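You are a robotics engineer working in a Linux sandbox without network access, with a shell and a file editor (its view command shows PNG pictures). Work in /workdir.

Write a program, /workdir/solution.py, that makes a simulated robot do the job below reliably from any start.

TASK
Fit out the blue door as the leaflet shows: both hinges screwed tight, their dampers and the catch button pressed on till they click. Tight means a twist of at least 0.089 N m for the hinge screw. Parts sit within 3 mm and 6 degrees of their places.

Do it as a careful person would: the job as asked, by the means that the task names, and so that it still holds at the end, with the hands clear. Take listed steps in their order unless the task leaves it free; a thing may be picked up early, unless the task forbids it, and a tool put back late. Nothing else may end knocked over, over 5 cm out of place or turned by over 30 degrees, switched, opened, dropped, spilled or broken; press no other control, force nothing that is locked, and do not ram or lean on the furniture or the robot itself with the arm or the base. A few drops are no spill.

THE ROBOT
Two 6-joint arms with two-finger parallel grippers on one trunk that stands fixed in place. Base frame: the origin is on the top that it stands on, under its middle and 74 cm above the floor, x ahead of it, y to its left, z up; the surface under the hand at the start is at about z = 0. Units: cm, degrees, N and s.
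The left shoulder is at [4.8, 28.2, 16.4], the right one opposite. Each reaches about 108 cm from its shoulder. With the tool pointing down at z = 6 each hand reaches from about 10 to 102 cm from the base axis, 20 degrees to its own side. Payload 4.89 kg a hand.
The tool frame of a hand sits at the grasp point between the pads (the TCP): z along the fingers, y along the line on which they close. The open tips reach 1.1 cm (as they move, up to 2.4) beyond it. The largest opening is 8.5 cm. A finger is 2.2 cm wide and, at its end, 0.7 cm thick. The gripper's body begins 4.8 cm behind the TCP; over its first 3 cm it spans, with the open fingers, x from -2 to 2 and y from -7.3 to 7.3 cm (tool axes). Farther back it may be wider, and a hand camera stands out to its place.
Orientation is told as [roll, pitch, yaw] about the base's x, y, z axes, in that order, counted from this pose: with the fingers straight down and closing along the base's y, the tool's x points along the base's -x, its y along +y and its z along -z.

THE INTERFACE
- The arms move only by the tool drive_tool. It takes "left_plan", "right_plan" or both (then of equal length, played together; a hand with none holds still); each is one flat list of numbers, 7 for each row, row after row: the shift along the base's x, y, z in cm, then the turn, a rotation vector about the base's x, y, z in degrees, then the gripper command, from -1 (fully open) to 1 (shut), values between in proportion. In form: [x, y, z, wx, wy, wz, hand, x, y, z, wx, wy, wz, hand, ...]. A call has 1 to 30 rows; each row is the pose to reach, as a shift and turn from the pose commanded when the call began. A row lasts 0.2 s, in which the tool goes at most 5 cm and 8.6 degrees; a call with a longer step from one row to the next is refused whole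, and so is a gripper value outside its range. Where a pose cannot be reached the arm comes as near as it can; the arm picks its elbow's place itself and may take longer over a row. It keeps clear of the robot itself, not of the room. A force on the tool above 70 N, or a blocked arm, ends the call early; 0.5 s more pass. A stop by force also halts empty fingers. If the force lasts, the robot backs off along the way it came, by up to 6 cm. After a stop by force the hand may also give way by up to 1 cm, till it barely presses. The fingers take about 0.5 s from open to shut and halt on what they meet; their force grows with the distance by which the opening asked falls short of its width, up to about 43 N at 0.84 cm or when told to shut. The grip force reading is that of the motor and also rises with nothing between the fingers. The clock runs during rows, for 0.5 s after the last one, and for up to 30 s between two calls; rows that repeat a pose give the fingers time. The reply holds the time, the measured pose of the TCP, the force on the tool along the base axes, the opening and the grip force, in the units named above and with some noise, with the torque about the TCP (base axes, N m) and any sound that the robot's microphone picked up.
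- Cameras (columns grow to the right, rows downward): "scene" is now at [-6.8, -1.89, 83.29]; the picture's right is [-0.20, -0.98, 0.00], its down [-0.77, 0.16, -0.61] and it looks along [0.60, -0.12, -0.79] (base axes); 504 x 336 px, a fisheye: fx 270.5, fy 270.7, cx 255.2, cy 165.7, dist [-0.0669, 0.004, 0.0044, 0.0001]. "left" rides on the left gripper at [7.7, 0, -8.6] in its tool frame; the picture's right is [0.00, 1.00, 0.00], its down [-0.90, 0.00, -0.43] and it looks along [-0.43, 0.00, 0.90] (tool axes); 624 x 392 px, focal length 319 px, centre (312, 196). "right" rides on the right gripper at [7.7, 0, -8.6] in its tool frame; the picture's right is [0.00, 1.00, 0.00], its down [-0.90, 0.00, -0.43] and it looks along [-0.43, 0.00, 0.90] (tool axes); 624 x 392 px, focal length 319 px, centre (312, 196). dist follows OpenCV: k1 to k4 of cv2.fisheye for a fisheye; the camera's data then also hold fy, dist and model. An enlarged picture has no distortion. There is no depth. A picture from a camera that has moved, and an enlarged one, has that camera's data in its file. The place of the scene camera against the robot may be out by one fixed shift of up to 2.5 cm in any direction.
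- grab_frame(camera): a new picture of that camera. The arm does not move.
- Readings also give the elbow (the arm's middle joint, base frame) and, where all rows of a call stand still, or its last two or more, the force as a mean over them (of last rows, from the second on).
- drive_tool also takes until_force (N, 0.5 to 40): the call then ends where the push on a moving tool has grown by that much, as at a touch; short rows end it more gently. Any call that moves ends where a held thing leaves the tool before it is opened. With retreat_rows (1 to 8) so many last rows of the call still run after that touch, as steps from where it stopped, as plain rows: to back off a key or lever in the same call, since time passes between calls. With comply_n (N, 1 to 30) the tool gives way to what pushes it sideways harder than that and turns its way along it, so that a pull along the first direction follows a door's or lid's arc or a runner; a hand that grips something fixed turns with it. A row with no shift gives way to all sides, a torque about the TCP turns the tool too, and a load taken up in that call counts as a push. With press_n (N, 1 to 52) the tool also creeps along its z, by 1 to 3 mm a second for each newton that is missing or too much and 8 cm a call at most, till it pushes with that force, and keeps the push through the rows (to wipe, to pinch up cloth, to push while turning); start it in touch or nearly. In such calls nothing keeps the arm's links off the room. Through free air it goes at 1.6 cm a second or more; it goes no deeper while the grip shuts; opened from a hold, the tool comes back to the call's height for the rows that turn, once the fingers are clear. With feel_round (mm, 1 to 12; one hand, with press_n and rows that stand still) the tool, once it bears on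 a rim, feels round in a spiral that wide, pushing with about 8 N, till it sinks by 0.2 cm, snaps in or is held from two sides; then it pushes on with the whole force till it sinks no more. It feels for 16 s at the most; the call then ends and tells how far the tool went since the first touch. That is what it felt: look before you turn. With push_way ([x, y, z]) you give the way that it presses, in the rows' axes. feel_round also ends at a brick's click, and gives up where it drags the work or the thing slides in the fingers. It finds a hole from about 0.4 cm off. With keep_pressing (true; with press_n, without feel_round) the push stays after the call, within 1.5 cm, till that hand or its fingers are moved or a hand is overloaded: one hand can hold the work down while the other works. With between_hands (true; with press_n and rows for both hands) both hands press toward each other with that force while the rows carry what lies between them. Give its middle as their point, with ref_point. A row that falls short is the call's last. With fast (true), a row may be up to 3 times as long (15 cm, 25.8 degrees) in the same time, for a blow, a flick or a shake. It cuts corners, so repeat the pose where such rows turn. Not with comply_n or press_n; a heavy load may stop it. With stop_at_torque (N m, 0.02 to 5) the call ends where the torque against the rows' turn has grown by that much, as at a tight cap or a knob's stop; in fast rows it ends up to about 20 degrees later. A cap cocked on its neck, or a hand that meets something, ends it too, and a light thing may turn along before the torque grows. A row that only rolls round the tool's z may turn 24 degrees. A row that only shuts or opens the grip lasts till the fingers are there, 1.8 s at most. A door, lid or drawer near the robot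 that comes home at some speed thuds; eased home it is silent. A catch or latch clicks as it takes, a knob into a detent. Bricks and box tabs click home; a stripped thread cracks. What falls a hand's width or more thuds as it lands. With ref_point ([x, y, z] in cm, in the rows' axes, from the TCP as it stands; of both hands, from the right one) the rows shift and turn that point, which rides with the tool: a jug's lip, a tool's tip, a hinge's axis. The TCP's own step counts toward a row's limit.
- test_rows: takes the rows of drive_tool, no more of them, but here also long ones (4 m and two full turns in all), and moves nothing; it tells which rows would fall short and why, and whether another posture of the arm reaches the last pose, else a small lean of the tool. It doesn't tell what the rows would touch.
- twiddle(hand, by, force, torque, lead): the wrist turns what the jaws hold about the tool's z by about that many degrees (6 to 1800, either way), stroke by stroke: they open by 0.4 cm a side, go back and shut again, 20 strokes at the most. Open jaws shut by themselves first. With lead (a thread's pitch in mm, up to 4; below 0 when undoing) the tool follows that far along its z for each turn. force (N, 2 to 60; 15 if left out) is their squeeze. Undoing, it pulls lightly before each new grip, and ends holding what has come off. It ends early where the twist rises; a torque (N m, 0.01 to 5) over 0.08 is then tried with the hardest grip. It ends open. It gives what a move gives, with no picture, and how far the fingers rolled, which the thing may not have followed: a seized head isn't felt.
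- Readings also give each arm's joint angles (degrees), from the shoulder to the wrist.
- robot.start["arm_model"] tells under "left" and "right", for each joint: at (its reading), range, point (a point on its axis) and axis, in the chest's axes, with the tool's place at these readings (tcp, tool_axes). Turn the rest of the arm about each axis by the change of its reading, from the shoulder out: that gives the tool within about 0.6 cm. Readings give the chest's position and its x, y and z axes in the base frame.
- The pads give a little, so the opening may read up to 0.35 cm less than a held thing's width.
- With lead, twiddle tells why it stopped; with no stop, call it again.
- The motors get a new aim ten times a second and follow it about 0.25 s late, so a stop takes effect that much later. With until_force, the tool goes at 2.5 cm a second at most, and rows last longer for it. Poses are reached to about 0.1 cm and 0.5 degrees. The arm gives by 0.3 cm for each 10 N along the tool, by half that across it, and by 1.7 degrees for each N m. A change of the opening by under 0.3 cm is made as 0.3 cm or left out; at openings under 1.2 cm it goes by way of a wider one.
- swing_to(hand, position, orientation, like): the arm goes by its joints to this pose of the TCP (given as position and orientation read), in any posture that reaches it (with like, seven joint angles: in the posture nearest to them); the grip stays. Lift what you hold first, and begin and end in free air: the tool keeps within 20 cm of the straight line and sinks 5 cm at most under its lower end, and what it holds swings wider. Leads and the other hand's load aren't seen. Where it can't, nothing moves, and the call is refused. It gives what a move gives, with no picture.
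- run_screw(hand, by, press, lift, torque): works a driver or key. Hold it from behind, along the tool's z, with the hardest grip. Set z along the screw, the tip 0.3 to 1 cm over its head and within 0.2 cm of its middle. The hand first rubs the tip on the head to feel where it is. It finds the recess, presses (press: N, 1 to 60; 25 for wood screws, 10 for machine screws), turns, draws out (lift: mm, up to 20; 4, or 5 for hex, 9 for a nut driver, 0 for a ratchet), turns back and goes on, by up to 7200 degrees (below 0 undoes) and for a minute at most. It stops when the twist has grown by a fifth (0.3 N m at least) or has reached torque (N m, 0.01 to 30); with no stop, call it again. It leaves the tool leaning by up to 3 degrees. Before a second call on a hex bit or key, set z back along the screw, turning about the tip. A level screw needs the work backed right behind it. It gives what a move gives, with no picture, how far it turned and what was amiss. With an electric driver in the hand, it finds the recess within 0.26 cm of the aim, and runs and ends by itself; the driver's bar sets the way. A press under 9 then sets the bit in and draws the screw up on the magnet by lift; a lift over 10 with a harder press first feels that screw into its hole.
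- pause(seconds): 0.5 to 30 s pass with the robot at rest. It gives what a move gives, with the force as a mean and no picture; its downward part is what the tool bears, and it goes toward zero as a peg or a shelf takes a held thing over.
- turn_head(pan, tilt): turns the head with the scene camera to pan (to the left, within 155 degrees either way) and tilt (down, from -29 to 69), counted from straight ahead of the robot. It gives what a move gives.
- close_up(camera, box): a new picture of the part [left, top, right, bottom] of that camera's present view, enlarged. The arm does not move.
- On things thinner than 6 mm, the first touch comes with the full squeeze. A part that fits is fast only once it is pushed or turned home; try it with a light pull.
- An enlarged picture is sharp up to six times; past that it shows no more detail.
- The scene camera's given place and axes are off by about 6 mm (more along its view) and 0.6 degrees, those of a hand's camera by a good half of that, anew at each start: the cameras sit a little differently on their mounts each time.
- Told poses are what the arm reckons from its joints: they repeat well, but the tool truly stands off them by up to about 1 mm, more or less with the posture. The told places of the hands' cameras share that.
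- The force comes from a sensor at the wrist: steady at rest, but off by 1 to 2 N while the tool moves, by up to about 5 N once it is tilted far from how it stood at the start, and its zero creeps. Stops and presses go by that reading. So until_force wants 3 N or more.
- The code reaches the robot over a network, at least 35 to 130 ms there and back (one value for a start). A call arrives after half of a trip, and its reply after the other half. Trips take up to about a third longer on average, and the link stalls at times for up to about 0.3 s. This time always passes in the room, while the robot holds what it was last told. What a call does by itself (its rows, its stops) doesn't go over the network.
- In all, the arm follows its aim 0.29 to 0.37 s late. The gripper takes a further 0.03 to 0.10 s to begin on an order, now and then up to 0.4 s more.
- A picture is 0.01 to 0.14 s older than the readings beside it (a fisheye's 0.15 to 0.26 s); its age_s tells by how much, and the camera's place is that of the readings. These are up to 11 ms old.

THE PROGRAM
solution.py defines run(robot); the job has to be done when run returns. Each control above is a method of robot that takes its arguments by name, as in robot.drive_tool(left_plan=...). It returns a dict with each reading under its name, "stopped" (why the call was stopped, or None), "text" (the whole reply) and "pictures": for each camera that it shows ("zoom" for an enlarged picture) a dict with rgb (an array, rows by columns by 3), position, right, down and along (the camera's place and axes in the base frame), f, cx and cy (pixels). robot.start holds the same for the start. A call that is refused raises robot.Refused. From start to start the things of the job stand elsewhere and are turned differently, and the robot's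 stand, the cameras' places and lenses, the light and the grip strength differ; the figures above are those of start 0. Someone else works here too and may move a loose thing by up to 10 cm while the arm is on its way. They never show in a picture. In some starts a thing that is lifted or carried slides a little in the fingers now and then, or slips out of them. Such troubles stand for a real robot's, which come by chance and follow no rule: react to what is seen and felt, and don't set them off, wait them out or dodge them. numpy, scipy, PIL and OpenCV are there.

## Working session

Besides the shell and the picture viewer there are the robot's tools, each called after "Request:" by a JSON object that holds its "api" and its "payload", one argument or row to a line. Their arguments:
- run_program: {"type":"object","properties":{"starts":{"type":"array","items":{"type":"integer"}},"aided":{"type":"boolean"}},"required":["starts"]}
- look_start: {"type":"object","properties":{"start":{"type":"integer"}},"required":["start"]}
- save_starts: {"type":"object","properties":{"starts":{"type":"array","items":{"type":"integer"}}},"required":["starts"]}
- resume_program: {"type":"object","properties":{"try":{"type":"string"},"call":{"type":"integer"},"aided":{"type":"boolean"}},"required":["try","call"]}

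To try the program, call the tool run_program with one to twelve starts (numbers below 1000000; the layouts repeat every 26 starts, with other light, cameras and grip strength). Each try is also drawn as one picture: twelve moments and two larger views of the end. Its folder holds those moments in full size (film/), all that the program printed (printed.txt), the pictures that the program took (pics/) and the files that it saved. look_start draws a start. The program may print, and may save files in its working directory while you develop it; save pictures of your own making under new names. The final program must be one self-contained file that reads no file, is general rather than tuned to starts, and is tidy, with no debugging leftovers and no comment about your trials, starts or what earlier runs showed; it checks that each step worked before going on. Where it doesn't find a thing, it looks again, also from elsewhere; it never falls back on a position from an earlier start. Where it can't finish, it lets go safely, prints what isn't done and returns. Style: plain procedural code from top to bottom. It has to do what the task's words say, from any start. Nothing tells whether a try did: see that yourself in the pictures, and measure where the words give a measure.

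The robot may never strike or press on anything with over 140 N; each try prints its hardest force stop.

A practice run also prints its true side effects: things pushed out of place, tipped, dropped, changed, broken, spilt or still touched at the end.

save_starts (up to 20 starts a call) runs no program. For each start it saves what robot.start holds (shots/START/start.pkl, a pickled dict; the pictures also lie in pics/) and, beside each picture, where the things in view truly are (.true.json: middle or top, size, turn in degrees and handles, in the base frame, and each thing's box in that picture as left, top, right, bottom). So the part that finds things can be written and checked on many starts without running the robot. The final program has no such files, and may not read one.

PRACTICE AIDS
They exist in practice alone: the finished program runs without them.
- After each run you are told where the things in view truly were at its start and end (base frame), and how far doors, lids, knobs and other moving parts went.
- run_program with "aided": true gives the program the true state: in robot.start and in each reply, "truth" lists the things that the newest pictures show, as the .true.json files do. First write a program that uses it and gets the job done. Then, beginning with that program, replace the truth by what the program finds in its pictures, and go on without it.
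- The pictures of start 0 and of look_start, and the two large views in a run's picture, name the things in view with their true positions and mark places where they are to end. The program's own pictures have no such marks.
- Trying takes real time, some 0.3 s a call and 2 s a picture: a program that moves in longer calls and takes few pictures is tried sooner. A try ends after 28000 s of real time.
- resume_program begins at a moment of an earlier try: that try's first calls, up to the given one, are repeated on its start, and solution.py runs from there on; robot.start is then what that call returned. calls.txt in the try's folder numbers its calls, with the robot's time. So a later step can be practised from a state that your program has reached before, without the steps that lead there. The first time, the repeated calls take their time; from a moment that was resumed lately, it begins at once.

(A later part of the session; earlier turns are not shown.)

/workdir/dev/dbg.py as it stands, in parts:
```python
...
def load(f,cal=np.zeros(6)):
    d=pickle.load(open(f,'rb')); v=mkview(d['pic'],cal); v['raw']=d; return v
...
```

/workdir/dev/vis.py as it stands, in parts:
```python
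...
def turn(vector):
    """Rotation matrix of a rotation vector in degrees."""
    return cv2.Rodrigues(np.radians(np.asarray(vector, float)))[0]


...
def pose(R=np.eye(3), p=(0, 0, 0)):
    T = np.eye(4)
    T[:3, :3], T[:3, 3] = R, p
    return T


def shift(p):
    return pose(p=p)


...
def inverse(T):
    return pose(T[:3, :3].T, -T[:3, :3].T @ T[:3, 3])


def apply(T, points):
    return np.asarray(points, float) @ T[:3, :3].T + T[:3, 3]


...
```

View /tmp/a.png

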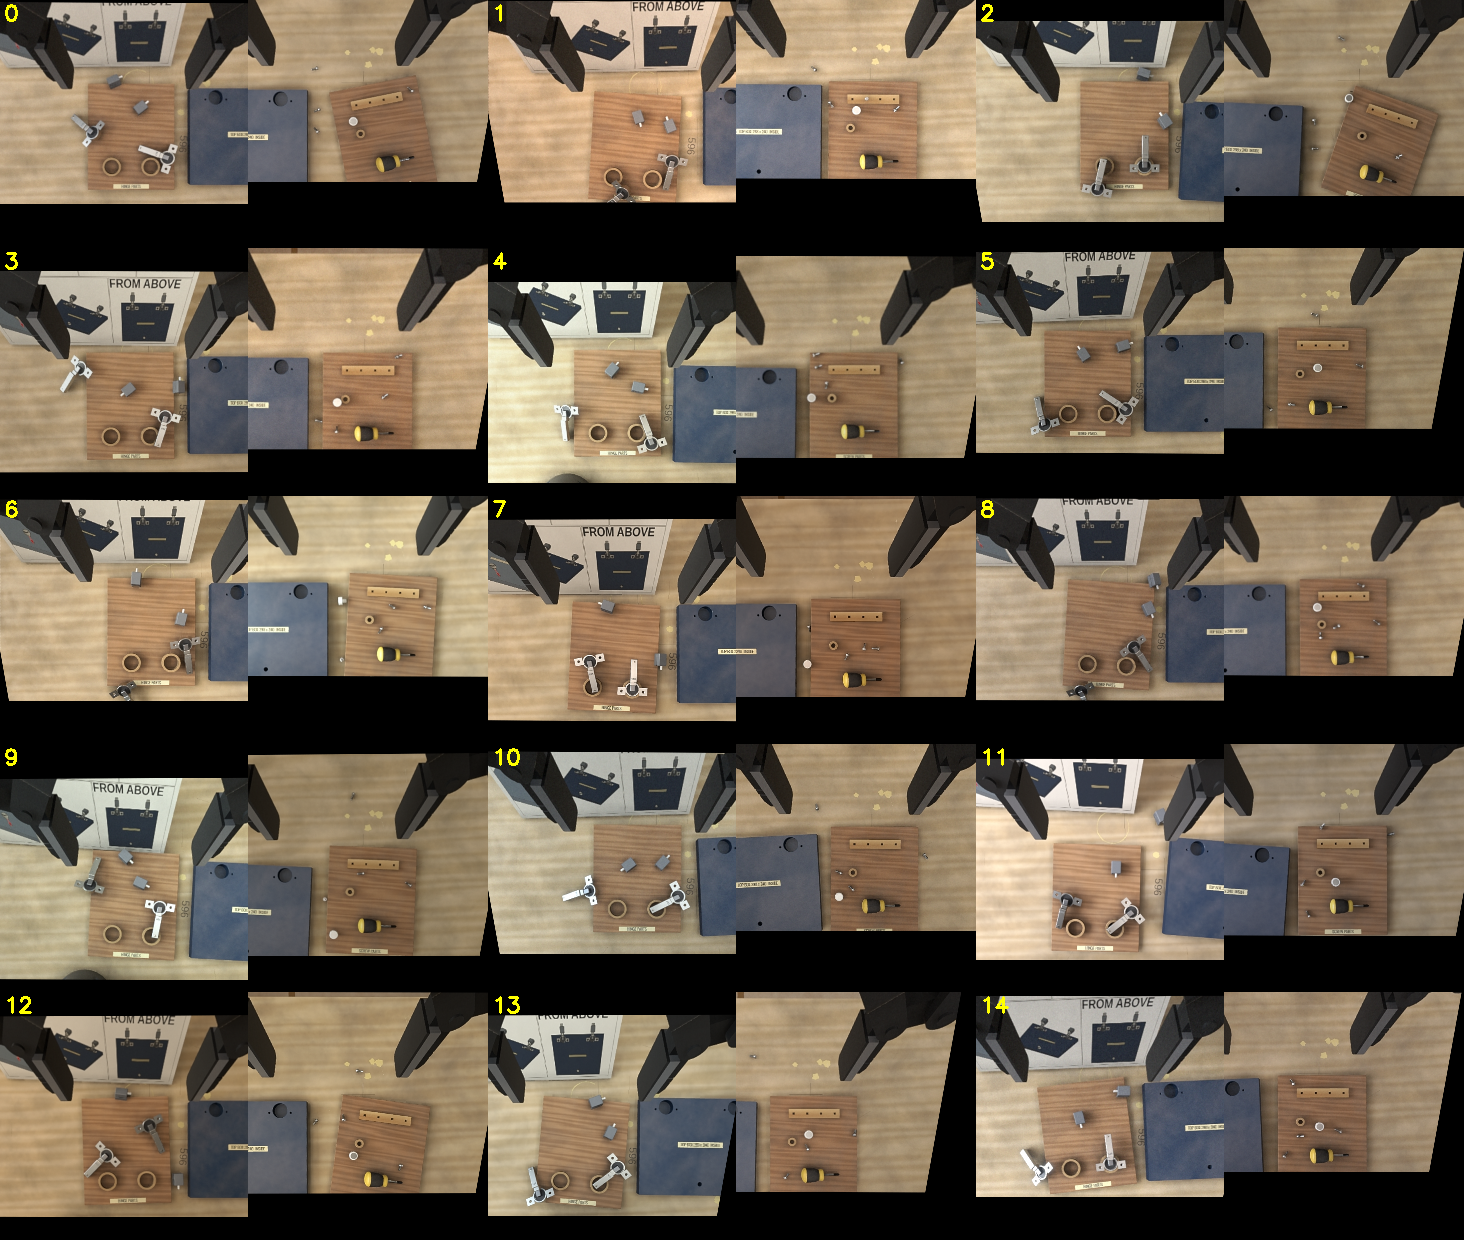

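```bash
cd /workdir; python -c "
import pickle,numpy as np
np.set_printoptions(suppress=True,linewidth=200,precision=2)
s=pickle.load(open('shots/1/start.pkl','rb'))
print(s.keys())
for h in ('left','right'):
    m=s['arm_model'][h]
    for k,v in m.items(): print(h,k,np.array(v).round(2).tolist() if not isinstance(v,str) else v)
print(s['text'])
import glob
for i in range(26):
    s=pickle.load(open(f'shots/{i}/start.pkl','rb')); print(i,s['left_position'],s['right_position'],s['chest position'],end=' | ')
"; grep -h -A6 -i "fall short\|falls short\|would" runs/0[12]*/printed.txt | head -30
```

```text
dict_keys(['stopped', 'text', 'clock', 'left_position', 'left_orientation', 'left_contact_force', 'left_torque', 'left_width', 'left_finger_force', 'left_joint angles', 'left_elbow', 'right_position', 'right_orientation', 'right_contact_force', 'right_torque', 'right_width', 'right_finger_force', 'right_joint angles', 'right_elbow', 'chest position', 'chest axes', 'head pan, tilt', 'pictures', 'arm_model'])
left at [22.09, 13.21, 0.0, 77.34, 90.62, 89.97, 22.15]
left range [[-170.0, 170.0], [-95.0, 112.0], [0.0, 0.0], [2.0, 164.0], [-66.0, 273.0], [-170.0, 170.0], [-175.0, 175.0]]
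left point [[6.0, 42.0, 0.0], [0.81, 29.21, 0.0], [0.81, 29.21, 0.0], [14.73, 37.7, 41.38], [51.05, 22.96, 41.01], [46.28, 11.19, 41.01], [55.56, 7.42, 31.02]]
left axis [[0.0, 0.0, -1.0], [0.38, 0.93, 0.0], [0.0, 0.0, 0.0], [0.38, 0.93, 0.0], [-0.38, -0.93, 0.0], [0.93, -0.38, 0.0], [-0.0, 0.0, 1.0]]
left [19.4, 35.2, 3] 0 [-35.852 -70.162   0.    140.186  70.03   90.056 -35.848] {'stopped': None, 'text': "left hand would fall short: row 1, 2 (row 1: the arm would meet the robot's body; short by 2.4 cm and 0.0 degrees; no clear posture reaches the last pose from here; it does with the tool turned by [21.0, 21.0, 0.0] degrees about the base axes)", 'left hand would fall short': "row 1, 2 (row 1: the arm would meet the robot's body; short by 2.4 cm and 0.0 degrees; no clear posture reaches the last pose from here; it does with the tool turned by [21.0, 21.0, 0.0] degrees about the base axes)", 'truth': [{'name': 'top-box door', 'centre': [36.0, 0.0, 0.9], 'size': [29.8, 24.0, 1.8], 'yaw': -90.0, 'tilt': 0, 'foot_top_z': [0.0, 1.8]}, {'name': 'concealed hinge', 'centre': [38.5, 40.8, 1.7], 'size': [7.1, 8.9, 2.8], 'yaw': -39.0, 'tilt': 27, 'foot_top_z': [-1.6, 5.0]}, {'name': 'concealed hinge', 'centre': [31.6, 23.2, 1.9], 'size': [7.1, 8.9, 2.8], 'yaw': -20.0, 'tilt': 18, 'foot_top_z': [-1.0, 4.8]}, {'name': 'hinge screw', 'centre': [43.1, -17.2, 0.4], 'size': [0.9, 0.9, 1.7], 'yaw': 114.0, 'tilt': 78, 'foot_top_z': [-0.3, 1.0]}, {'name': 'hinge screw', 'centre': [53.5, -16.6, 0.4], 'size': [0.9, 0.9, 1.7], 'yaw': 103.0, 'tilt': 78, 'foot_top_z': [-0.3, 1.0]}, {'name': 'hinge screw', 'centre': [48.1, -40.2, 1.2], 'size': [0.9, 0.9, 1.7], 'yaw': -12.0, 'tilt': 79, 'foot_top_z': [0.5, 2.0]}, {'name': 'soft-close damper', 'centre': [50.0, 33.4, 1.4], 'size': [2.3, 3.9, 1.9],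 'yaw': 24.0, 'tilt': 26, 'foot_top_z': [0.0, 2.7]}, {'name': 'soft-close damper', 'centre': [43.4, 26.8, 1.9], 'size': [2.3, 3.9, 1.9], 'yaw': 38.0, 'tilt': 0, 'foot_top_z': [0.9, 2.8]}, {'name': 'hinge parts board', 'centre': [36.0, 29.5, 1.1], 'size': [22.0, 27.0, 2.1], 'yaw': -90.0, 'tilt': 0, 'foot_top_z': [0.0, 2.1]}, {'name': 'screw parts board', 'centre': [36.4, -33.7, 1.0], 'size': [22.0, 27.0, 2.0], 'yaw': -79.0, 'tilt': 0, 'foot_top_z': [0.0, 2.0]}, {'name': 'stubby screwdriver', 'centre': [30.8, -36.3, 2.6], 'size': [9.5, 3.6, 3.3], 'yaw': -79.0, 'tilt': 0, 'foot_top_z': [0.9, 4.2], 'handles': [[30.3, -33.8, 2.5]]}, {'name': 'hinge leaflet', 'centre': [63.6, 40.4, 13.3], 'size': [42.0, 19.3, 26.5], 'yaw': -89.0, 'tilt': 0, 'foot_top_z': [0.0, 26.5]}]}
left [19.4, 35.2, 3] 90 [-36.073 -70.247   0.    140.174  69.927  90.022  53.926] {'stopped': None, 'text': "left hand would fall short: row 1, 2 (row 1: the arm would meet the robot's body; short by 3.4 cm and 14.0 degrees; no clear posture reaches the last pose from here; it does with the tool turned by [0.0, 30.0, 0.0] degrees about the base axes)", 'left hand would fall short': "row 1, 2 (row 1: the arm would meet the robot's body; short by 3.4 cm and 14.0 degrees; no clear posture reaches the last pose from here; it does with the tool turned by [0.0, 30.0, 0.0] degrees about the base axes)", 'truth': [{'name': 'top-box door', 'centre': [36.0, 0.0, 0.9], 'size': [29.8, 24.0, 1.8], 'yaw': -90.0, 'tilt': 0, 'foot_top_z': [0.0, 1.8]}, {'name': 'concealed hinge', 'centre': [38.5, 40.8, 1.7], 'size': [7.1, 8.9, 2.8], 'yaw': -39.0, 'tilt': 27, 'foot_top_z': [-1.6, 5.0]}, {'name': 'concealed hinge', 'centre': [31.6, 23.2, 1.9], 'size': [7.1, 8.9, 2.8], 'yaw': -20.0, 'tilt': 18, 'foot_top_z': [-1.0, 4.8]}, {'name':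 'hinge screw', 'centre': [43.1, -17.2, 0.4], 'size': [0.9, 0.9, 1.7], 'yaw': 114.0, 'tilt': 78, 'foot_top_z': [-0.3, 1.0]}, {'name': 'hinge screw', 'centre': [53.5, -16.6, 0.4], 'size': [0.9, 0.9, 1.7], 'yaw': 103.0, 'tilt': 78, 'foot_top_z': [-0.3, 1.0]}, {'name': 'hinge screw', 'centre': [48.1, -40.2, 1.2], 'size': [0.9, 0.9, 1.7], 'yaw': -12.0, 'tilt': 79, 'foot_top_z': [0.5, 2.0]}, {'name': 'soft-close damper', 'centre': [50.0, 33.4, 1.4], 'size': [2.3, 3.9, 1.9], 'yaw': 24.0, 'tilt': 26, 'foot_top_z': [0.0, 2.7]}, {'name': 'soft-close damper', 'centre': [43.4, 26.8, 1.9], 'size': [2.3, 3.9, 1.9], 'yaw': 38.0, 'tilt': 0, 'foot_top_z': [0.9, 2.8]}, {'name': 'hinge parts board', 'centre': [36.0, 29.5, 1.1], 'size': [22.0, 27.0, 2.1], 'yaw': -90.0, 'tilt': 0, 'foot_top_z': [0.0, 2.1]}, {'name': 'screw parts board', 'centre': [36.4, -33.7, 1.0], 'size': [22.0, 27.0, 2.0], 'yaw': -79.0, 'tilt': 0, 'foot_top_z': [0.0, 2.0]}, {'name': 'stubby screwdriver', 'centre': [30.8, -36.3, 2.6], 'size': [9.5, 3.6, 3.3], 'yaw': -79.0, 'tilt': 0, 'foot_top_z': [0.9, 4.2], 'handles': [[30.3, -33.8, 2.5]]}, {'name': 'hinge leaflet', 'centre': [63.6, 40.4, 13.3], 'size': [42.0, 19.3, 26.5], 'yaw': -89.0, 'tilt': 0, 'foot_top_z': [0.0, 26.5]}]}
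left [19.4, 35.2, 3] 170 [-35.768 -70.133   0.    140.194  70.057  90.049 134.233] {'stopped': None, 'text': "left hand would fall short: row 1, 2 (row 1: the arm would meet the robot's body; short by 3.9 cm and 31.0 degrees; no clear posture reaches the last pose from here; it does with the tool turned by [30.0, -5.0, 0.0] degrees about the base axes)", 'left hand would fall short': "row 1, 2 (row 1: the arm would meet the robot's body; short by 3.9 cm and 31.0 degrees; no clear posture reaches the last pose from here; it does with the tool turned by [30.0, -5.0, 0.0] degrees about the base axes)", 'truth': [{'name': 'top-box door', 'centre': [36.0, 0.0, 0.9], 'size': [29.8, 24.0, 1.8], 'yaw': -90.0, 'tilt': 0, 'foot_top_z': [0.0, 1.8]}, {'name': 'concealed hinge', 'centre': [38.5, 40.8, 1.7], 'size': [7.1, 8.9, 2.8], 'yaw': -39.0, 'tilt': 27, 'foot_top_z': [-1.6, 5.0]}, {'name': 'concealed hinge', 'centre': [31.6, 23.2, 1.9], 'size': [7.1, 8.9, 2.8], 'yaw': -20.0, 'tilt': 18, 'foot_top_z': [-1.0, 4.8]}, {'name': 'hinge screw', 'centre': [43.1, -17.2, 0.4], 'size': [0.9, 0.9, 1.7], 'yaw': 114.0, 'tilt': 78, 'foot_top_z': [-0.3, 1.0]}, {'name': 'hinge screw', 'centre': [53.5, -16.6, 0.4], 'size': [0.9, 0.9, 1.7], 'yaw': 103.0, 'tilt': 78, 'foot_top_z': [-0.3, 1.0]}, {'name': 'hinge screw', 'centre': [48.1, -40.2, 1.2], 'size': [0.9, 0.9, 1.7], 'yaw': -12.0, 'tilt': 79, 'foot_top_z': [0.5, 2.0]}, {'name': 'soft-close damper', 'centre': [50.0, 33.4, 1.4], 'size': [2.3, 3.9, 1.9], 'yaw': 24.0, 'tilt': 26, 'foot_top_z': [0.0, 2.7]}, {'name': 'soft-close damper', 'centre': [43.4, 26.8, 1.9], 'size': [2.3, 3.9, 1.9], 'yaw': 38.0, 'tilt': 0, 'foot_top_z': [0.9, 2.8]}, {'name': 'hinge parts board', 'centre': [36.0, 29.5, 1.1], 'size': [22.0, 27.0, 2.1], 'yaw': -90.0, 'tilt': 0,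 'foot_top_z': [0.0, 2.1]}, {'name': 'screw parts board', 'centre': [36.4, -33.7, 1.0], 'size': [22.0, 27.0, 2.0], 'yaw': -79.0, 'tilt': 0, 'foot_top_z': [0.0, 2.0]}, {'name': 'stubby screwdriver', 'centre': [30.8, -36.3, 2.6], 'size': [9.5, 3.6, 3.3], 'yaw': -79.0, 'tilt': 0, 'foot_top_z': [0.9, 4.2], 'handles': [[30.3, -33.8, 2.5]]}, {'name': 'hinge leaflet', 'centre': [63.6, 40.4, 13.3], 'size': [42.0, 19.3, 26.5], 'yaw': -89.0, 'tilt': 0, 'foot_top_z': [0.0, 26.5]}]}
left [19.4, 29.6, 3] 0 [ -4.474 -58.929   0.    140.323  81.392  90.006  -4.48 ] {'stopped': None, 'text': "left hand would fall short: row 2 (row 2: the arm would meet the robot's body; short by 12.6 cm and 0.0 degrees; no clear posture reaches the last pose from here; it does with the tool turned by [0.0, 30.0, 0.0] degrees about the base axes)", 'left hand would fall short': "row 2 (row 2: the arm would meet the robot's body; short by 12.6 cm and 0.0 degrees; no clear posture reaches the last pose from here; it does with the tool turned by [0.0, 30.0, 0.0] degrees about the base axes)", 'truth': [{'name': 'top-box door', 'centre': [36.0, 0.0, 0.9], 'size': [29.8, 24.0, 1.8], 'yaw': -90.0, 'tilt': 0, 'foot_top_z': [0.0, 1.8]}, {'name': 'concealed hinge', 'centre': [38.5, 40.8, 1.7], 'size': [7.1, 8.9, 2.8], 'yaw': -39.0, 'tilt': 27, 'foot_top_z': [-1.6, 5.0]}, {'name': 'concealed hinge', 'centre': [31.6, 23.2, 1.9], 'size': [7.1, 8.9, 2.8], 'yaw': -20.0, 'tilt': 18, 'foot_top_z': [-1.0, 4.8]}, {'name': 'hinge screw', 'centre': [43.1, -17.2, 0.4], 'size': [0.9, 0.9, 1.7], 'yaw': 114.0, 'tilt': 78, 'foot_top_z': [-0.3, 1.0]}, {'name': 'hinge screw', 'centre': [53.5, -16.6, 0.4], 'size': [0.9, 0.9, 1.7], 'yaw': 103.0, 'tilt': 78, 'foot_top_z': [-0.3, 1.0]}, {'name': 'hinge screw', 'centre': [48.1, -40.2,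 1.2], 'size': [0.9, 0.9, 1.7], 'yaw': -12.0, 'tilt': 79, 'foot_top_z': [0.5, 2.0]}, {'name': 'soft-close damper', 'centre': [50.0, 33.4, 1.4], 'size': [2.3, 3.9, 1.9], 'yaw': 24.0, 'tilt': 26, 'foot_top_z': [0.0, 2.7]}, {'name': 'soft-close damper', 'centre': [43.4, 26.8, 1.9], 'size': [2.3, 3.9, 1.9], 'yaw': 38.0, 'tilt': 0, 'foot_top_z': [0.9, 2.8]}, {'name': 'hinge parts board', 'centre': [36.0, 29.5, 1.1], 'size': [22.0, 27.0, 2.1], 'yaw': -90.0, 'tilt': 0, 'foot_top_z': [0.0, 2.1]}, {'name': 'screw parts board', 'centre': [36.4, -33.7, 1.0], 'size': [22.0, 27.0, 2.0], 'yaw': -79.0, 'tilt': 0, 'foot_top_z': [0.0, 2.0]}, {'name': 'stubby screwdriver', 'centre': [30.8, -36.3, 2.6], 'size': [9.5, 3.6, 3.3], 'yaw': -79.0, 'tilt': 0, 'foot_top_z': [0.9, 4.2], 'handles': [[30.3, -33.8, 2.5]]}, {'name': 'hinge leaflet', 'centre': [63.6, 40.4, 13.3], 'size': [42.0, 19.3, 26.5], 'yaw': -89.0, 'tilt': 0, 'foot_top_z': [0.0, 26.5]}]}
left [22.2, 50.3, 3] 0 [-74.539 -59.007   0.    140.307  81.3    89.996 -74.543] {'stopped': None, 'text': "left hand would fall short: row 1, 2 (row 1: the arm would meet the robot's body; short by 6.4 cm and 0.0 degrees; no clear posture reaches the last pose from here; it does with the tool turned by [-11.0, 11.0, 0.0] degrees about the base axes)", 'left hand would fall short': "row 1, 2 (row 1: the arm would meet the robot's body; short by 6.4 cm and 0.0 degrees; no clear posture reaches the last pose from here; it does with the tool turned by [-11.0, 11.0, 0.0] degrees about the base axes)", 'truth': [{'name': 'top-box door', 'centre': [36.0, 0.0, 0.9], 'size': [29.8, 24.0, 1.8], 'yaw': -90.0, 'tilt': 0, 'foot_top_z': [0.0, 1.8]}, {'name': 'concealed hinge', 'centre': [38.5, 40.8, 1.7], 'size': [7.1, 8.9, 2.8], 'yaw': -39.0, 'tilt': 27, 'foot_top_z':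 [-1.6, 5.0]}, {'name': 'concealed hinge', 'centre': [31.6, 23.2, 1.9], 'size': [7.1, 8.9, 2.8], 'yaw': -20.0, 'tilt': 18, 'foot_top_z': [-1.0, 4.8]}, {'name': 'hinge screw', 'centre': [43.1, -17.2, 0.4], 'size': [0.9, 0.9, 1.7], 'yaw': 114.0, 'tilt': 78, 'foot_top_z': [-0.3, 1.0]}, {'name': 'hinge screw', 'centre': [53.5, -16.6, 0.4], 'size': [0.9, 0.9, 1.7], 'yaw': 103.0, 'tilt': 78, 'foot_top_z': [-0.3, 1.0]}, {'name': 'hinge screw', 'centre': [48.1, -40.2, 1.2], 'size': [0.9, 0.9, 1.7], 'yaw': -12.0, 'tilt': 79, 'foot_top_z': [0.5, 2.0]}, {'name': 'soft-close damper', 'centre': [50.0, 33.4, 1.4], 'size': [2.3, 3.9, 1.9], 'yaw': 24.0, 'tilt': 26, 'foot_top_z': [0.0, 2.7]}, {'name': 'soft-close damper', 'centre': [43.4, 26.8, 1.9], 'size': [2.3, 3.9, 1.9], 'yaw': 38.0, 'tilt': 0, 'foot_top_z': [0.9, 2.8]}, {'name': 'hinge parts board', 'centre': [36.0, 29.5, 1.1], 'size': [22.0, 27.0, 2.1], 'yaw': -90.0, 'tilt': 0, 'foot_top_z': [0.0, 2.1]}, {'name': 'screw parts board', 'centre': [36.4, -33.7, 1.0], 'size': [22.0, 27.0, 2.0], 'yaw': -79.0, 'tilt': 0, 'foot_top_z': [0.0, 2.0]}, {'name': 'stubby screwdriver', 'centre': [30.8, -36.3, 2.6], 'size': [9.5, 3.6, 3.3], 'yaw': -79.0, 'tilt': 0, 'foot_top_z': [0.9, 4.2], 'handles': [[30.3, -33.8, 2.5]]}, {'name': 'hinge leaflet', 'centre': [63.6, 40.4, 13.3], 'size': [42.0, 19.3, 26.5], 'yaw': -89.0, 'tilt': 0, 'foot_top_z': [0.0, 26.5]}]}
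left [22.2, 50.3, 3] 150 [-74.548 -59.021   0.    140.303  81.282  89.999  75.447] {'stopped': None, 'text': "left hand would fall short: row 1, 2 (row 1: the arm would meet the robot's body; short by 6.3 cm and 35.0 degrees; no clear posture reaches the last pose from here; it does with the tool turned by [-13.0, 7.0, 0.0] degrees about the base axes)", 'left hand would fall short': "row 1, 2 (row 1: the arm would meet the robot's body; short by 6.3 cm and 35.0 degrees; no clear posture reaches the last pose from here; it does with the tool turned by [-13.0, 7.0, 0.0] degrees about the base axes)", 'truth': [{'name': 'top-box door', 'centre': [36.0, 0.0, 0.9], 'size': [29.8, 24.0, 1.8], 'yaw': -90.0, 'tilt': 0, 'foot_top_z': [0.0, 1.8]}, {'name': 'concealed hinge', 'centre': [38.5, 40.8, 1.7], 'size': [7.1, 8.9, 2.8], 'yaw': -39.0, 'tilt': 27, 'foot_top_z': [-1.6, 5.0]}, {'name': 'concealed hinge', 'centre': [31.6, 23.2, 1.9], 'size': [7.1, 8.9, 2.8], 'yaw': -20.0, 'tilt': 18, 'foot_top_z': [-1.0, 4.8]}, {'name': 'hinge screw', 'centre': [43.1, -17.2, 0.4], 'size': [0.9, 0.9, 1.7], 'yaw': 114.0, 'tilt': 78, 'foot_top_z': [-0.3, 1.0]}, {'name': 'hinge screw', 'centre': [53.5, -16.6, 0.4], 'size': [0.9, 0.9, 1.7], 'yaw': 103.0, 'tilt': 78, 'foot_top_z': [-0.3, 1.0]}, {'name': 'hinge screw', 'centre': [48.1, -40.2, 1.2], 'size': [0.9, 0.9, 1.7], 'yaw': -12.0, 'tilt': 79, 'foot_top_z': [0.5, 2.0]}, {'name': 'soft-close damper', 'centre': [50.0, 33.4, 1.4], 'size': [2.3, 3.9, 1.9], 'yaw': 24.0, 'tilt': 26, 'foot_top_z': [0.0, 2.7]}, {'name': 'soft-close damper', 'centre': [43.4, 26.8, 1.9], 'size': [2.3, 3.9, 1.9], 'yaw': 38.0, 'tilt': 0, 'foot_top_z': [0.9, 2.8]}, {'name': 'hinge parts board', 'centre': [36.0, 29.5, 1.1], 'size': [22.0, 27.0, 2.1], 'yaw': -90.0, 'tilt': 0,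 'foot_top_z': [0.0, 2.1]}, {'name': 'screw parts board', 'centre': [36.4, -33.7, 1.0], 'size': [22.0, 27.0, 2.0], 'yaw': -79.0, 'tilt': 0, 'foot_top_z': [0.0, 2.0]}, {'name': 'stubby screwdriver', 'centre': [30.8, -36.3, 2.6], 'size': [9.5, 3.6, 3.3], 'yaw': -79.0, 'tilt': 0, 'foot_top_z': [0.9, 4.2], 'handles': [[30.3, -33.8, 2.5]]}, {'name': 'hinge leaflet', 'centre': [63.6, 40.4, 13.3], 'size': [42.0, 19.3, 26.5], 'yaw': -89.0, 'tilt': 0, 'foot_top_z': [0.0, 26.5]}]}
left [24, 43, 3] 0 [-51.179 -59.537   0.    140.331  80.793  90.006 -51.182] {'stopped': None, 'text': "left hand would fall short: row 1, 2 (row 1: the arm would meet the robot's body; short by 3.4 cm and 0.0 degrees; no clear posture reaches the last pose from here; it does with the tool turned by [-11.0, 11.0, 0.0] degrees about the base axes)", 'left hand would fall short': "row 1, 2 (row 1: the arm would meet the robot's body; short by 3.4 cm and 0.0 degrees; no clear posture reaches the last pose from here; it does with the tool turned by [-11.0, 11.0, 0.0] degrees about the base axes)", 'truth': [{'name': 'top-box door', 'centre': [36.0, 0.0, 0.9], 'size': [29.8, 24.0, 1.8], 'yaw': -90.0, 'tilt': 0, 'foot_top_z': [0.0, 1.8]}, {'name': 'concealed hinge', 'centre': [38.5, 40.8, 1.7], 'size': [7.1, 8.9, 2.8], 'yaw': -39.0, 'tilt': 27, 'foot_top_z': [-1.6, 5.0]}, {'name': 'concealed hinge', 'centre': [31.6, 23.2, 1.9], 'size': [7.1, 8.9, 2.8], 'yaw': -20.0, 'tilt': 18, 'foot_top_z': [-1.0, 4.8]}, {'name': 'hinge screw', 'centre': [43.1, -17.2, 0.4], 'size': [0.9, 0.9, 1.7], 'yaw': 114.0, 'tilt': 78, 'foot_top_z': [-0.3, 1.0]}, {'name': 'hinge screw', 'centre': [53.5, -16.6, 0.4], 'size': [0.9, 0.9, 1.7], 'yaw': 103.0, 'tilt': 78, 'foot_top_z': [-0.3, 1.0]}, {'name': 'hinge screw', 'centre': [48.1, -40.2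, 1.2], 'size': [0.9, 0.9, 1.7], 'yaw': -12.0, 'tilt': 79, 'foot_top_z': [0.5, 2.0]}, {'name': 'soft-close damper', 'centre': [50.0, 33.4, 1.4], 'size': [2.3, 3.9, 1.9], 'yaw': 24.0, 'tilt': 26, 'foot_top_z': [0.0, 2.7]}, {'name': 'soft-close damper', 'centre': [43.4, 26.8, 1.9], 'size': [2.3, 3.9, 1.9], 'yaw': 38.0, 'tilt': 0, 'foot_top_z': [0.9, 2.8]}, {'name': 'hinge parts board', 'centre': [36.0, 29.5, 1.1], 'size': [22.0, 27.0, 2.1], 'yaw': -90.0, 'tilt': 0, 'foot_top_z': [0.0, 2.1]}, {'name': 'screw parts board', 'centre': [36.4, -33.7, 1.0], 'size': [22.0, 27.0, 2.0], 'yaw': -79.0, 'tilt': 0, 'foot_top_z': [0.0, 2.0]}, {'name': 'stubby screwdriver', 'centre': [30.8, -36.3, 2.6], 'size': [9.5, 3.6, 3.3], 'yaw': -79.0, 'tilt': 0, 'foot_top_z': [0.9, 4.2], 'handles': [[30.3, -33.8, 2.5]]}, {'name': 'hinge leaflet', 'centre': [63.6, 40.4, 13.3], 'size': [42.0, 19.3, 26.5], 'yaw': -89.0, 'tilt': 0, 'foot_top_z': [0.0, 26.5]}]}
< truncated lines 13-28 >
...t_top_z': [0.0, 2.7]}, {'name': 'hinge leaflet', 'centre': [56.1, 38.5, 13.3], 'size': [42.0, 19.3, 26.5], 'yaw': -91.0, 'tilt': 0, 'foot_top_z': [0.0, 26.5]}, {'name': 'hinge parts board', 'centre': [31.0, 29.5, 1.1], 'size': [22.0, 27.0, 2.1], 'yaw': -90.0, 'tilt': 0, 'foot_top_z': [0.0, 2.1]}, {'name': 'screw parts board', 'centre': [31.0, -29.5, 1.0], 'size': [22.0, 27.0, 2.0], 'yaw': -90.0, 'tilt': 0, 'foot_top_z': [0.0, 2.0]}, {'name': 'stubby screwdriver', 'centre': [25.0, -31.0, 2.6], 'size': [9.5, 3.6, 3.3], 'yaw': -90.0, 'tilt': 0, 'foot_top_z': [0.9, 4.2], 'handles': [[25.0, -28.4, 2.5]]}]}
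left [46, -8, 4] 0 [ 39.239  20.971   0.     86.656 107.644  90.     39.248] {'stopped': None, 'text': 'every row is in reach', 'every row is in reach': '', 'truth': [{'name': 'top-box door', 'centre': [31.0, 0.0, 0.9], 'size': [29.8, 24.0, 1.8], 'yaw': -90.0, 'tilt': 0, 'foot_top_z': [0.0, 1.8]}, {'name': 'concealed hinge', 'centre': [38.2, 43.4, 1.2], 'size': [7.1, 8.9, 2.8], 'yaw': 46.0, 'tilt': 24, 'foot_top_z': [-2.5, 4.8]}, {'name': 'concealed hinge', 'centre': [25.5, 21.9, 2.2], 'size': [7.1, 8.9, 2.8], 'yaw': 74.0, 'tilt': 7, 'foot_top_z': [0.1, 4.2]}, {'name': 'soft-close damper', 'centre': [34.6, 30.3, 1.9], 'size': [2.3, 3.9, 1.9], 'yaw': -142.0, 'tilt': 0, 'foot_top_z': [0.9, 2.8]}, {'name': 'soft-close damper', 'centre': [36.0, 17.4, 1.4], 'size': [2.3, 3.9, 1.9], 'yaw': 90.0, 'tilt': 26, 'foot_top_z': [0.0, 2.7]}, {'name': 'hinge leaflet', 'centre': [56.1, 38.5, 13.3], 'size': [42.0, 19.3, 26.5], 'yaw': -91.0, 'tilt': 0, 'foot_top_z': [0.0, 26.5]}, {'name': 'hinge parts board', 'centre': [31.0, 29.5, 1.1], 'size': [22.0, 27.0, 2.1], 'yaw': -90.0, 'tilt': 0, 'foot_top_z': [0.0, 2.1]}, {'name': 'screw parts board', 'centre': [31.0, -29.5, 1.0], 'size': [22.0, 27.0, 2.0], 'yaw': -90.0, 'tilt': 0, 'foot_top_z': [0.0, 2.0]}, {'name': 'stubby screwdriver', 'centre': [25.0, -31.0, 2.6], 'size': [9.5, 3.6, 3.3], 'yaw': -90.0, 'tilt': 0, 'foot_top_z': [0.9, 4.2], 'handles': [[25.0, -28.4, 2.5]]}]}
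right [19.4, 35.2, 3] 0 [70.284 41.473  0.    54.454 95.963 89.996 70.283] {'stopped': None, 'text': 'right hand would fall short: row 2 (row 2: the arm would meet the other arm; short by 12.6 cm and 0.0 degrees; no clear posture reaches the last pose from here; it does with the tool turned by [0.0, 30.0, 0.0] degrees about the base axes)', 'right hand would fall short': 'row 2 (row 2: the arm would meet the other arm; short by 12.6 cm and 0.0 degrees; no clear posture reaches the last pose from here; it does with the tool turned by [0.0, 30.0, 0.0] degrees about the base axes)', 'truth': [{'name': 'top-box door', 'centre': [31.0, 0.0, 0.9], 'size': [29.8, 24.0, 1.8], 'yaw': -90.0, 'tilt': 0, 'foot_top_z': [0.0, 1.8]}, {'name': 'concealed hinge', 'centre': [38.2, 43.4, 1.2], 'size': [7.1, 8.9, 2.8], 'yaw': 46.0, 'tilt': 24, 'foot_top_z': [-2.5, 4.8]}, {'name': 'concealed hinge', 'centre': [25.5, 21.9, 2.2], 'size': [7.1, 8.9, 2.8], 'yaw': 74.0, 'tilt': 7, 'foot_top_z': [0.1, 4.2]}, {'name': 'soft-close damper', 'centre': [34.6, 30.3, 1.9], 'size': [2.3, 3.9, 1.9], 'yaw': -142.0, 'tilt': 0, 'foot_top_z': [0.9, 2.8]}, {'name': 'soft-close damper', 'centre': [36.0, 17.4, 1.4], 'size': [2.3, 3.9, 1.9], 'yaw': 90.0, 'tilt': 26, 'foot_top_z': [0.0, 2.7]}, {'name': 'hinge leaflet', 'centre': [56.1, 38.5, 13.3], 'size': [42.0, 19.3, 26.5], 'yaw': -91.0, 'tilt': 0, 'foot_top_z': [0.0, 26.5]}, {'name': 'hinge parts board', 'centre': [31.0, 29.5, 1.1], 'size': [22.0, 27.0, 2.1], 'yaw': -90.0, 'tilt': 0, 'foot_top_z': [0.0, 2.1]}, {'name': 'screw parts board', 'centre': [31.0, -29.5, 1.0], 'size': [22.0, 27.0, 2.0], 'yaw': -90.0, 'tilt': 0, 'foot_top_z': [0.0, 2.0]}, {'name': 'stubby screwdriver', 'centre': [25.0, -31.0, 2.6], 'size': [9.5, 3.6, 3.3], 'yaw': -90.0, 'tilt': 0, 'foot_top_z':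 [0.9, 4.2], 'handles': [[25.0, -28.4, 2.5]]}]}
right [25, -36, 4] 0 [-24.709 -53.901   0.    139.864  85.974  90.003 -24.71 ] {'stopped': None, 'text': "right hand would fall short: row 2 (row 2: the arm would meet the robot's body; short by 9.3 cm and 0.0 degrees; no clear posture reaches the last pose from here; it does with the tool turned by [-11.0, 11.0, 0.0] degrees about the base axes)", 'right hand would fall short': "row 2 (row 2: the arm would meet the robot's body; short by 9.3 cm and 0.0 degrees; no clear posture reaches the last pose from here; it does with the tool turned by [-11.0, 11.0, 0.0] degrees about the base axes)", 'truth': [{'name': 'top-box door', 'centre': [31.0, 0.0, 0.9], 'size': [29.8, 24.0, 1.8], 'yaw': -90.0, 'tilt': 0, 'foot_top_z': [0.0, 1.8]}, {'name': 'concealed hinge', 'centre': [38.2, 43.4, 1.2], 'size': [7.1, 8.9, 2.8], 'yaw': 46.0, 'tilt': 24, 'foot_top_z': [-2.5, 4.8]}, {'name': 'concealed hinge', 'centre': [25.5, 21.9, 2.2], 'size': [7.1, 8.9, 2.8], 'yaw': 74.0, 'tilt': 7, 'foot_top_z': [0.1, 4.2]}, {'name': 'soft-close damper', 'centre': [34.6, 30.3, 1.9], 'size': [2.3, 3.9, 1.9], 'yaw': -142.0, 'tilt': 0, 'foot_top_z': [0.9, 2.8]}, {'name': 'soft-close damper', 'centre': [36.0, 17.4, 1.4], 'size': [2.3, 3.9, 1.9], 'yaw': 90.0, 'tilt': 26, 'foot_top_z': [0.0, 2.7]}, {'name': 'hinge leaflet', 'centre': [56.1, 38.5, 13.3], 'size': [42.0, 19.3, 26.5], 'yaw': -91.0, 'tilt': 0, 'foot_top_z': [0.0, 26.5]}, {'name': 'hinge parts board', 'centre': [31.0, 29.5, 1.1], 'size': [22.0, 27.0, 2.1], 'yaw': -90.0, 'tilt': 0, 'foot_top_z': [0.0, 2.1]}, {'name': 'screw parts board', 'centre': [31.0, -29.5, 1.0], 'size': [22.0, 27.0, 2.0], 'yaw': -90.0, 'tilt': 0, 'foot_top_z': [0.0, 2.0]}, {'name': 'stubby screwdriver', 'centre': [25.0, -31.0, 2.6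], 'size': [9.5, 3.6, 3.3], 'yaw': -90.0, 'tilt': 0, 'foot_top_z': [0.9, 4.2], 'handles': [[25.0, -28.4, 2.5]]}]}
right [25, -36, 4] 90 [ -24.747  -53.924    0.     139.867   85.954   90.004 -114.749] {'stopped': None, 'text': "right hand would fall short: row 2 (row 2: the arm would meet the robot's body; short by 12.5 cm and 0.0 degrees; no clear posture reaches the last pose from here; it does with the tool turned by [-11.0, -11.0, 0.0] degrees about the base axes)", 'right hand would fall short': "row 2 (row 2: the arm would meet the robot's body; short by 12.5 cm and 0.0 degrees; no clear posture reaches the last pose from here; it does with the tool turned by [-11.0, -11.0, 0.0] degrees about the base axes)", 'truth': [{'name': 'top-box door', 'centre': [31.0, 0.0, 0.9], 'size': [29.8, 24.0, 1.8], 'yaw': -90.0, 'tilt': 0, 'foot_top_z': [0.0, 1.8]}, {'name': 'concealed hinge', 'centre': [38.2, 43.4, 1.2], 'size': [7.1, 8.9, 2.8], 'yaw': 46.0, 'tilt': 24, 'foot_top_z': [-2.5, 4.8]}, {'name': 'concealed hinge', 'centre': [25.5, 21.9, 2.2], 'size': [7.1, 8.9, 2.8], 'yaw': 74.0, 'tilt': 7, 'foot_top_z': [0.1, 4.2]}, {'name': 'soft-close damper', 'centre': [34.6, 30.3, 1.9], 'size': [2.3, 3.9, 1.9], 'yaw': -142.0, 'tilt': 0, 'foot_top_z': [0.9, 2.8]}, {'name': 'soft-close damper', 'centre': [36.0, 17.4, 1.4], 'size': [2.3, 3.9, 1.9], 'yaw': 90.0, 'tilt': 26, 'foot_top_z': [0.0, 2.7]}, {'name': 'hinge leaflet', 'centre': [56.1, 38.5, 13.3], 'size': [42.0, 19.3, 26.5], 'yaw': -91.0, 'tilt': 0, 'foot_top_z': [0.0, 26.5]}, {'name': 'hinge parts board', 'centre': [31.0, 29.5, 1.1], 'size': [22.0, 27.0, 2.1], 'yaw': -90.0, 'tilt': 0, 'foot_top_z': [0.0, 2.1]}, {'name': 'screw parts board', 'centre': [31.0, -29.5, 1.0], 'size': [22.0, 27.0, 2.0], 'yaw': -90.0, 'tilt': 0, 'foot_top_z':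 [0.0, 2.0]}, {'name': 'stubby screwdriver', 'centre': [25.0, -31.0, 2.6], 'size': [9.5, 3.6, 3.3], 'yaw': -90.0, 'tilt': 0, 'foot_top_z': [0.9, 4.2], 'handles': [[25.0, -28.4, 2.5]]}]}
right [24, -33, 4] 90 [ -15.018  -53.242    0.     139.836   86.605   90.032 -105.008] {'stopped': None, 'text': "right hand would fall short: row 2 (row 2: the arm would meet the robot's body; short by 12.9 cm and 0.0 degrees; no clear posture reaches the last pose from here; it does with the tool turned by [-11.0, -11.0, 0.0] degrees about the base axes)", 'right hand would fall short': "row 2 (row 2: the arm would meet the robot's body; short by 12.9 cm and 0.0 degrees; no clear posture reaches the last pose from here; it does with the tool turned by [-11.0, -11.0, 0.0] degrees about the base axes)", 'truth': [{'name': 'top-box door', 'centre': [31.0, 0.0, 0.9], 'size': [29.8, 24.0, 1.8], 'yaw': -90.0, 'tilt': 0, 'foot_top_z': [0.0, 1.8]}, {'name': 'concealed hinge', 'centre': [38.2, 43.4, 1.2], 'size': [7.1, 8.9, 2.8], 'yaw': 46.0, 'tilt': 24, 'foot_top_z': [-2.5, 4.8]}, {'name': 'concealed hinge', 'centre': [25.5, 21.9, 2.2], 'size': [7.1, 8.9, 2.8], 'yaw': 74.0, 'tilt': 7, 'foot_top_z': [0.1, 4.2]}, {'name': 'soft-close damper', 'centre': [34.6, 30.3, 1.9], 'size': [2.3, 3.9, 1.9], 'yaw': -142.0, 'tilt': 0, 'foot_top_z': [0.9, 2.8]}, {'name': 'soft-close damper', 'centre': [36.0, 17.4, 1.4], 'size': [2.3, 3.9, 1.9], 'yaw': 90.0, 'tilt': 26, 'foot_top_z': [0.0, 2.7]}, {'name': 'hinge leaflet', 'centre': [56.1, 38.5, 13.3], 'size': [42.0, 19.3, 26.5], 'yaw': -91.0, 'tilt': 0, 'foot_top_z': [0.0, 26.5]}, {'name': 'hinge parts board', 'centre': [31.0, 29.5, 1.1], 'size': [22.0, 27.0, 2.1], 'yaw': -90.0, 'tilt': 0, 'foot_top_z': [0.0, 2.1]}, {'name': 'screw parts board', 'centre': [31.0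, -29.5, 1.0], 'size': [22.0, 27.0, 2.0], 'yaw': -90.0, 'tilt': 0, 'foot_top_z': [0.0, 2.0]}, {'name': 'stubby screwdriver', 'centre': [25.0, -31.0, 2.6], 'size': [9.5, 3.6, 3.3], 'yaw': -90.0, 'tilt': 0, 'foot_top_z': [0.9, 4.2], 'handles': [[25.0, -28.4, 2.5]]}]}
right [25, -36, 4] -90 [-24.617 -53.865   0.    139.875  86.019  90.018  65.384] {'stopped': None, 'text': "right hand would fall short: row 2 (row 2: the arm would meet the robot's body; short by 12.5 cm and 0.0 degrees; no clear posture reaches the last pose from here; it does with the tool turned by [0.0, 15.0, 0.0] degrees about the base axes)", 'right hand would fall short': "row 2 (row 2: the arm would meet the robot's body; short by 12.5 cm and 0.0 degrees; no clear posture reaches the last pose from here; it does with the tool turned by [0.0, 15.0, 0.0] degrees about the base axes)", 'truth': [{'name': 'top-box door', 'centre': [31.0, 0.0, 0.9], 'size': [29.8, 24.0, 1.8], 'yaw': -90.0, 'tilt': 0, 'foot_top_z': [0.0, 1.8]}, {'name': 'concealed hinge', 'centre': [38.2, 43.4, 1.2], 'size': [7.1, 8.9, 2.8], 'yaw': 46.0, 'tilt': 24, 'foot_top_z': [-2.5, 4.8]}, {'name': 'concealed hinge', 'centre': [25.5, 21.9, 2.2], 'size': [7.1, 8.9, 2.8], 'yaw': 74.0, 'tilt': 7, 'foot_top_z': [0.1, 4.2]}, {'name': 'soft-close damper', 'centre': [34.6, 30.3, 1.9], 'size': [2.3, 3.9, 1.9], 'yaw': -142.0, 'tilt': 0, 'foot_top_z': [0.9, 2.8]}, {'name': 'soft-close damper', 'centre': [36.0, 17.4, 1.4], 'size': [2.3, 3.9, 1.9], 'yaw': 90.0, 'tilt': 26, 'foot_top_z': [0.0, 2.7]}, {'name': 'hinge leaflet', 'centre': [56.1, 38.5, 13.3], 'size': [42.0, 19.3, 26.5], 'yaw': -91.0, 'tilt': 0, 'foot_top_z': [0.0, 26.5]}, {'name': 'hinge parts board', 'centre': [31.0, 29.5, 1.1], 'size': [22.0, 27.0, 2.1], 'yaw': -90.0, 'tilt': 0, 'foot_top_z':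 [0.0, 2.1]}, {'name': 'screw parts board', 'centre': [31.0, -29.5, 1.0], 'size': [22.0, 27.0, 2.0], 'yaw': -90.0, 'tilt': 0, 'foot_top_z': [0.0, 2.0]}, {'name': 'stubby screwdriver', 'centre': [25.0, -31.0, 2.6], 'size': [9.5, 3.6, 3.3], 'yaw': -90.0, 'tilt': 0, 'foot_top_z': [0.9, 4.2], 'handles': [[25.0, -28.4, 2.5]]}]}
right [23.6, -17, 3] 0 [ 28.964 -28.877   0.    132.864 104.004  89.981  28.956] {'stopped': None, 'text': 'every row is in reach', 'every row is in reach': '', 'truth': [{'name': 'top-box door', 'centre': [31.0, 0.0, 0.9], 'size': [29.8, 24.0, 1.8], 'yaw': -90.0, 'tilt': 0, 'foot_top_z': [0.0, 1.8]}, {'name': 'concealed hinge', 'centre': [38.2, 43.4, 1.2], 'size': [7.1, 8.9, 2.8], 'yaw': 46.0, 'tilt': 24, 'foot_top_z': [-2.5, 4.8]}, {'name': 'concealed hinge', 'centre': [25.5, 21.9, 2.2], 'size': [7.1, 8.9, 2.8], 'yaw': 74.0, 'tilt': 7, 'foot_top_z': [0.1, 4.2]}, {'name': 'soft-close damper', 'centre': [34.6, 30.3, 1.9], 'size': [2.3, 3.9, 1.9], 'yaw': -142.0, 'tilt': 0, 'foot_top_z': [0.9, 2.8]}, {'name': 'soft-close damper', 'centre': [36.0, 17.4, 1.4], 'size': [2.3, 3.9, 1.9], 'yaw': 90.0, 'tilt': 26, 'foot_top_z': [0.0, 2.7]}, {'name': 'hinge leaflet', 'centre': [56.1, 38.5, 13.3], 'size': [42.0, 19.3, 26.5], 'yaw': -91.0, 'tilt': 0, 'foot_top_z': [0.0, 26.5]}, {'name': 'hinge parts board', 'centre': [31.0, 29.5, 1.1], 'size': [22.0, 27.0, 2.1], 'yaw': -90.0, 'tilt': 0, 'foot_top_z': [0.0, 2.1]}, {'name': 'screw parts board', 'centre': [31.0, -29.5, 1.0], 'size': [22.0, 27.0, 2.0], 'yaw': -90.0, 'tilt': 0, 'foot_top_z': [0.0, 2.0]}, {'name': 'stubby screwdriver', 'centre': [25.0, -31.0, 2.6], 'size': [9.5, 3.6, 3.3], 'yaw': -90.0, 'tilt': 0, 'foot_top_z': [0.9, 4.2], 'handles': [[25.0, -28.4, 2.5]]}]}Traceback (most recent call last):
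  File "<string>", line 8, in <module>
    for k,v in m.items(): print(h,k,np.array(v).round(2).tolist() if not isinstance(v,str) else v)
                                    ~~~~~~~~~~~~~~~~~^^^
numpy._core._exceptions._UFuncOutputCastingError: Cannot cast ufunc 'multiply' output from dtype('float64') to dtype('bool') with casting rule 'same_kind'
```

```bash
cd /workdir/dev; cat > t.py <<'EOF'
from dbg import *
import json
for s in range(26,52):
    seen=json.load(open(f'../data/{s}/seen.json'))
    fr=lambda n:[pose(turn((t['yaw']+90)*Z),[*t['centre'][:2],0]) for t in seen if t['name']==n][0]
    D=fr('top-box door'); B=fr('screw parts board'); H=fr('hinge parts board'); L=fr('hinge leaflet')
    def sd(T,p,hx,hy):
        q=np.abs(apply(inverse(T),p)[:2])-[hx,hy]; return np.linalg.norm(np.maximum(q,0))+min(q.max(),0)
    out=[]
    for t in seen:
        p=np.array(t['centre']); n=t['name'].split()[-1]
        if n in('screw','button','damper','hinge') :
            d=sd(D,p,12,14.9); b=min(sd(B,p,13.5,11),sd(H,p,13.5,11)); r=sd(B@shift([9,0,0]),p,1.1,6.3); l=sd(L,p,9.65,21)
            base=min(np.hypot(p[0]-6,abs(p[1])-42),99)
            fl=[]
            if d<3.2: fl.append('door%.1f'%d)
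            if -.8<b<2: fl.append('edge%.1f'%b)
            if r<1.5: fl.append('rack%.1f'%r)
            if l<6: fl.append('leaf%.1f'%l)
            if base<27: fl.append('base%.0f'%base)
            if fl: out.append('%s(z%.1f y%d t%d %s)'%(n,p[2],t['yaw'],t['tilt'],' '.join(fl)))
    print(s%26,*out)
EOF
OMP_NUM_THREADS=1 python t.py
```

```text
0 hinge(z1.7 y-39 t27 edge0.3) screw(z0.4 y114 t78 door2.3) damper(z1.4 y24 t26 edge0.5 leaf4.1) screw(z0.4 y42 t78 door2.1)
1 hinge(z1.7 y41 t27 edge-0.8 base19) screw(z1.2 y156 t79 door2.5 edge-0.7) screw(z1.8 y-90 t0 rack-1.1) screw(z1.2 y-105 t79 rack1.2)
2 hinge(z2.2 y-102 t7 base23) damper(z1.2 y148 t90 edge1.3 leaf2.3) screw(z0.4 y-167 t78 door3.1) screw(z1.3 y-68 t78 base25) button(z1.0 y172 t0 edge0.7)
3 damper(z1.4 y90 t26 door2.5 edge1.1) screw(z0.3 y-161 t79 door2.6 edge1.0)
4 hinge(z1.2 y84 t28 edge1.7 base21) screw(z1.2 y-13 t79 edge-0.7) screw(z0.3 y146 t79 edge1.2) button(z1.9 y-126 t0 edge-0.6)
5 hinge(z1.7 y-70 t27 edge0.3 base23) screw(z0.4 y48 t78 door1.6)
6 hinge(z1.2 y120 t22 base18) damper(z1.9 y85 t0 edge-0.4 leaf4.2) screw(z0.9 y69 t180 edge0.8) button(z1.0 y-177 t90 edge1.3)
7 hinge(z2.1 y100 t12 base21) hinge(z2.4 y-93 t0 base25) damper(z1.9 y160 t0 leaf3.4) damper(z1.4 y-93 t26 edge0.4) screw(z0.3 y-111 t79 edge0.4) button(z1.0 y-55 t0 door2.9 edge0.7)
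8 hinge(z1.2 y112 t22 base15) damper(z1.4 y-77 t26 edge0.2)
9 hinge(z1.9 y-105 t18 edge-0.7) damper(z1.9 y-44 t0 leaf5.1) hinge(z1.9 y-105 t18 edge-0.7) screw(z0.9 y144 t180 edge0.7) screw(z1.2 y40 t79 rack1.2) button(z1.9 y171 t0 base27)
10 hinge(z1.2 y15 t21 base26)
11 hinge(z1.9 y72 t18 base22) hinge(z2.2 y40 t7 base26) screw(z1.2 y-44 t70 edge-0.1) screw(z0.4 y102 t78 edge1.2)
12 hinge(z1.9 y44 t18 base22) damper(z1.4 y-7 t26 edge0.5 leaf3.3) damper(z1.0 y-87 t0 door2.8 edge1.7) screw(z0.4 y139 t78 door1.9) screw(z1.2 y-138 t79 base21)
13 hinge(z2.0 y40 t13 base21) damper(z1.9 y20 t0 edge-0.7) hinge(z1.7 y-66 t27 edge-0.4 base18) screw(z1.2 y-73 t79 edge-0.7)
14 hinge(z1.2 y-44 t25 base22)
15 hinge(z2.2 y114 t7 base21) hinge(z2.4 y-92 t0 base24) damper(z1.8 y146 t24 edge0.4) screw(z0.4 y89 t78 door1.6)
16 hinge(z1.2 y148 t10 edge-0.7 base25) screw(z0.8 y-43 t117 edge0.5) damper(z1.9 y-36 t0 leaf3.8) damper(z1.9 y-133 t0 edge-0.6) screw(z1.2 y-47 t79 base25) screw(z1.2 y2 t79 base25)
17 hinge(z1.2 y-91 t24 edge1.5) hinge(z1.9 y-94 t18 base27) screw(z0.3 y-36 t79 edge0.9) damper(z1.9 y-165 t0 leaf4.7) damper(z1.4 y98 t26 edge-0.2) screw(z0.3 y-67 t79 edge1.3) screw(z1.2 y-136 t79 edge-0.8)
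18 hinge(z1.8 y102 t21 edge-0.4 base17) damper(z1.9 y-25 t0 edge-0.7 leaf4.1) screw(z0.4 y13 t78 door2.7 edge0.9) screw(z0.4 y-116 t79 edge0.6) screw(z1.2 y-134 t79 edge-0.6)
19 hinge(z1.2 y-143 t9 edge-0.1 base25) hinge(z2.4 y-15 t1 base25) damper(z1.0 y163 t0 leaf5.7) screw(z0.3 y159 t79 door2.0 edge1.6) screw(z0.3 y-128 t79 door2.5 edge1.1) button(z1.9 y44 t0 base27)
20 hinge(z1.6 y-83 t2 base22) screw(z0.9 y77 t180 door2.8 edge1.4) screw(z0.3 y33 t79 edge0.5) screw(z0.3 y143 t79 edge1.2)
21 hinge(z1.7 y61 t27 edge0.3 base19) screw(z0.4 y46 t78 door2.2 edge1.9) screw(z0.9 y-81 t180 edge1.1) damper(z1.4 y-76 t26 edge0.6)
22 damper(z1.9 y130 t0 leaf5.3) screw(z1.2 y-153 t79 edge-0.6) button(z1.9 y-5 t0 edge-0.6)
23 screw(z0.4 y79 t78 edge1.8) damper(z1.4 y-148 t26 edge0.3 leaf3.8) screw(z0.3 y88 t79 door2.1 edge1.0)
24 hinge(z2.2 y75 t8 base24) screw(z1.2 y24 t79 rack1.4) hinge(z2.2 y-121 t8 base18)
25 damper(z1.9 y37 t0 edge-0.4 leaf5.2) damper(z1.9 y-15 t0 edge0.2) hinge(z1.2 y-64 t28 base18) screw(z0.3 y90 t79 door2.5 edge0.5) screw(z1.2 y-18 t79 base26)
```

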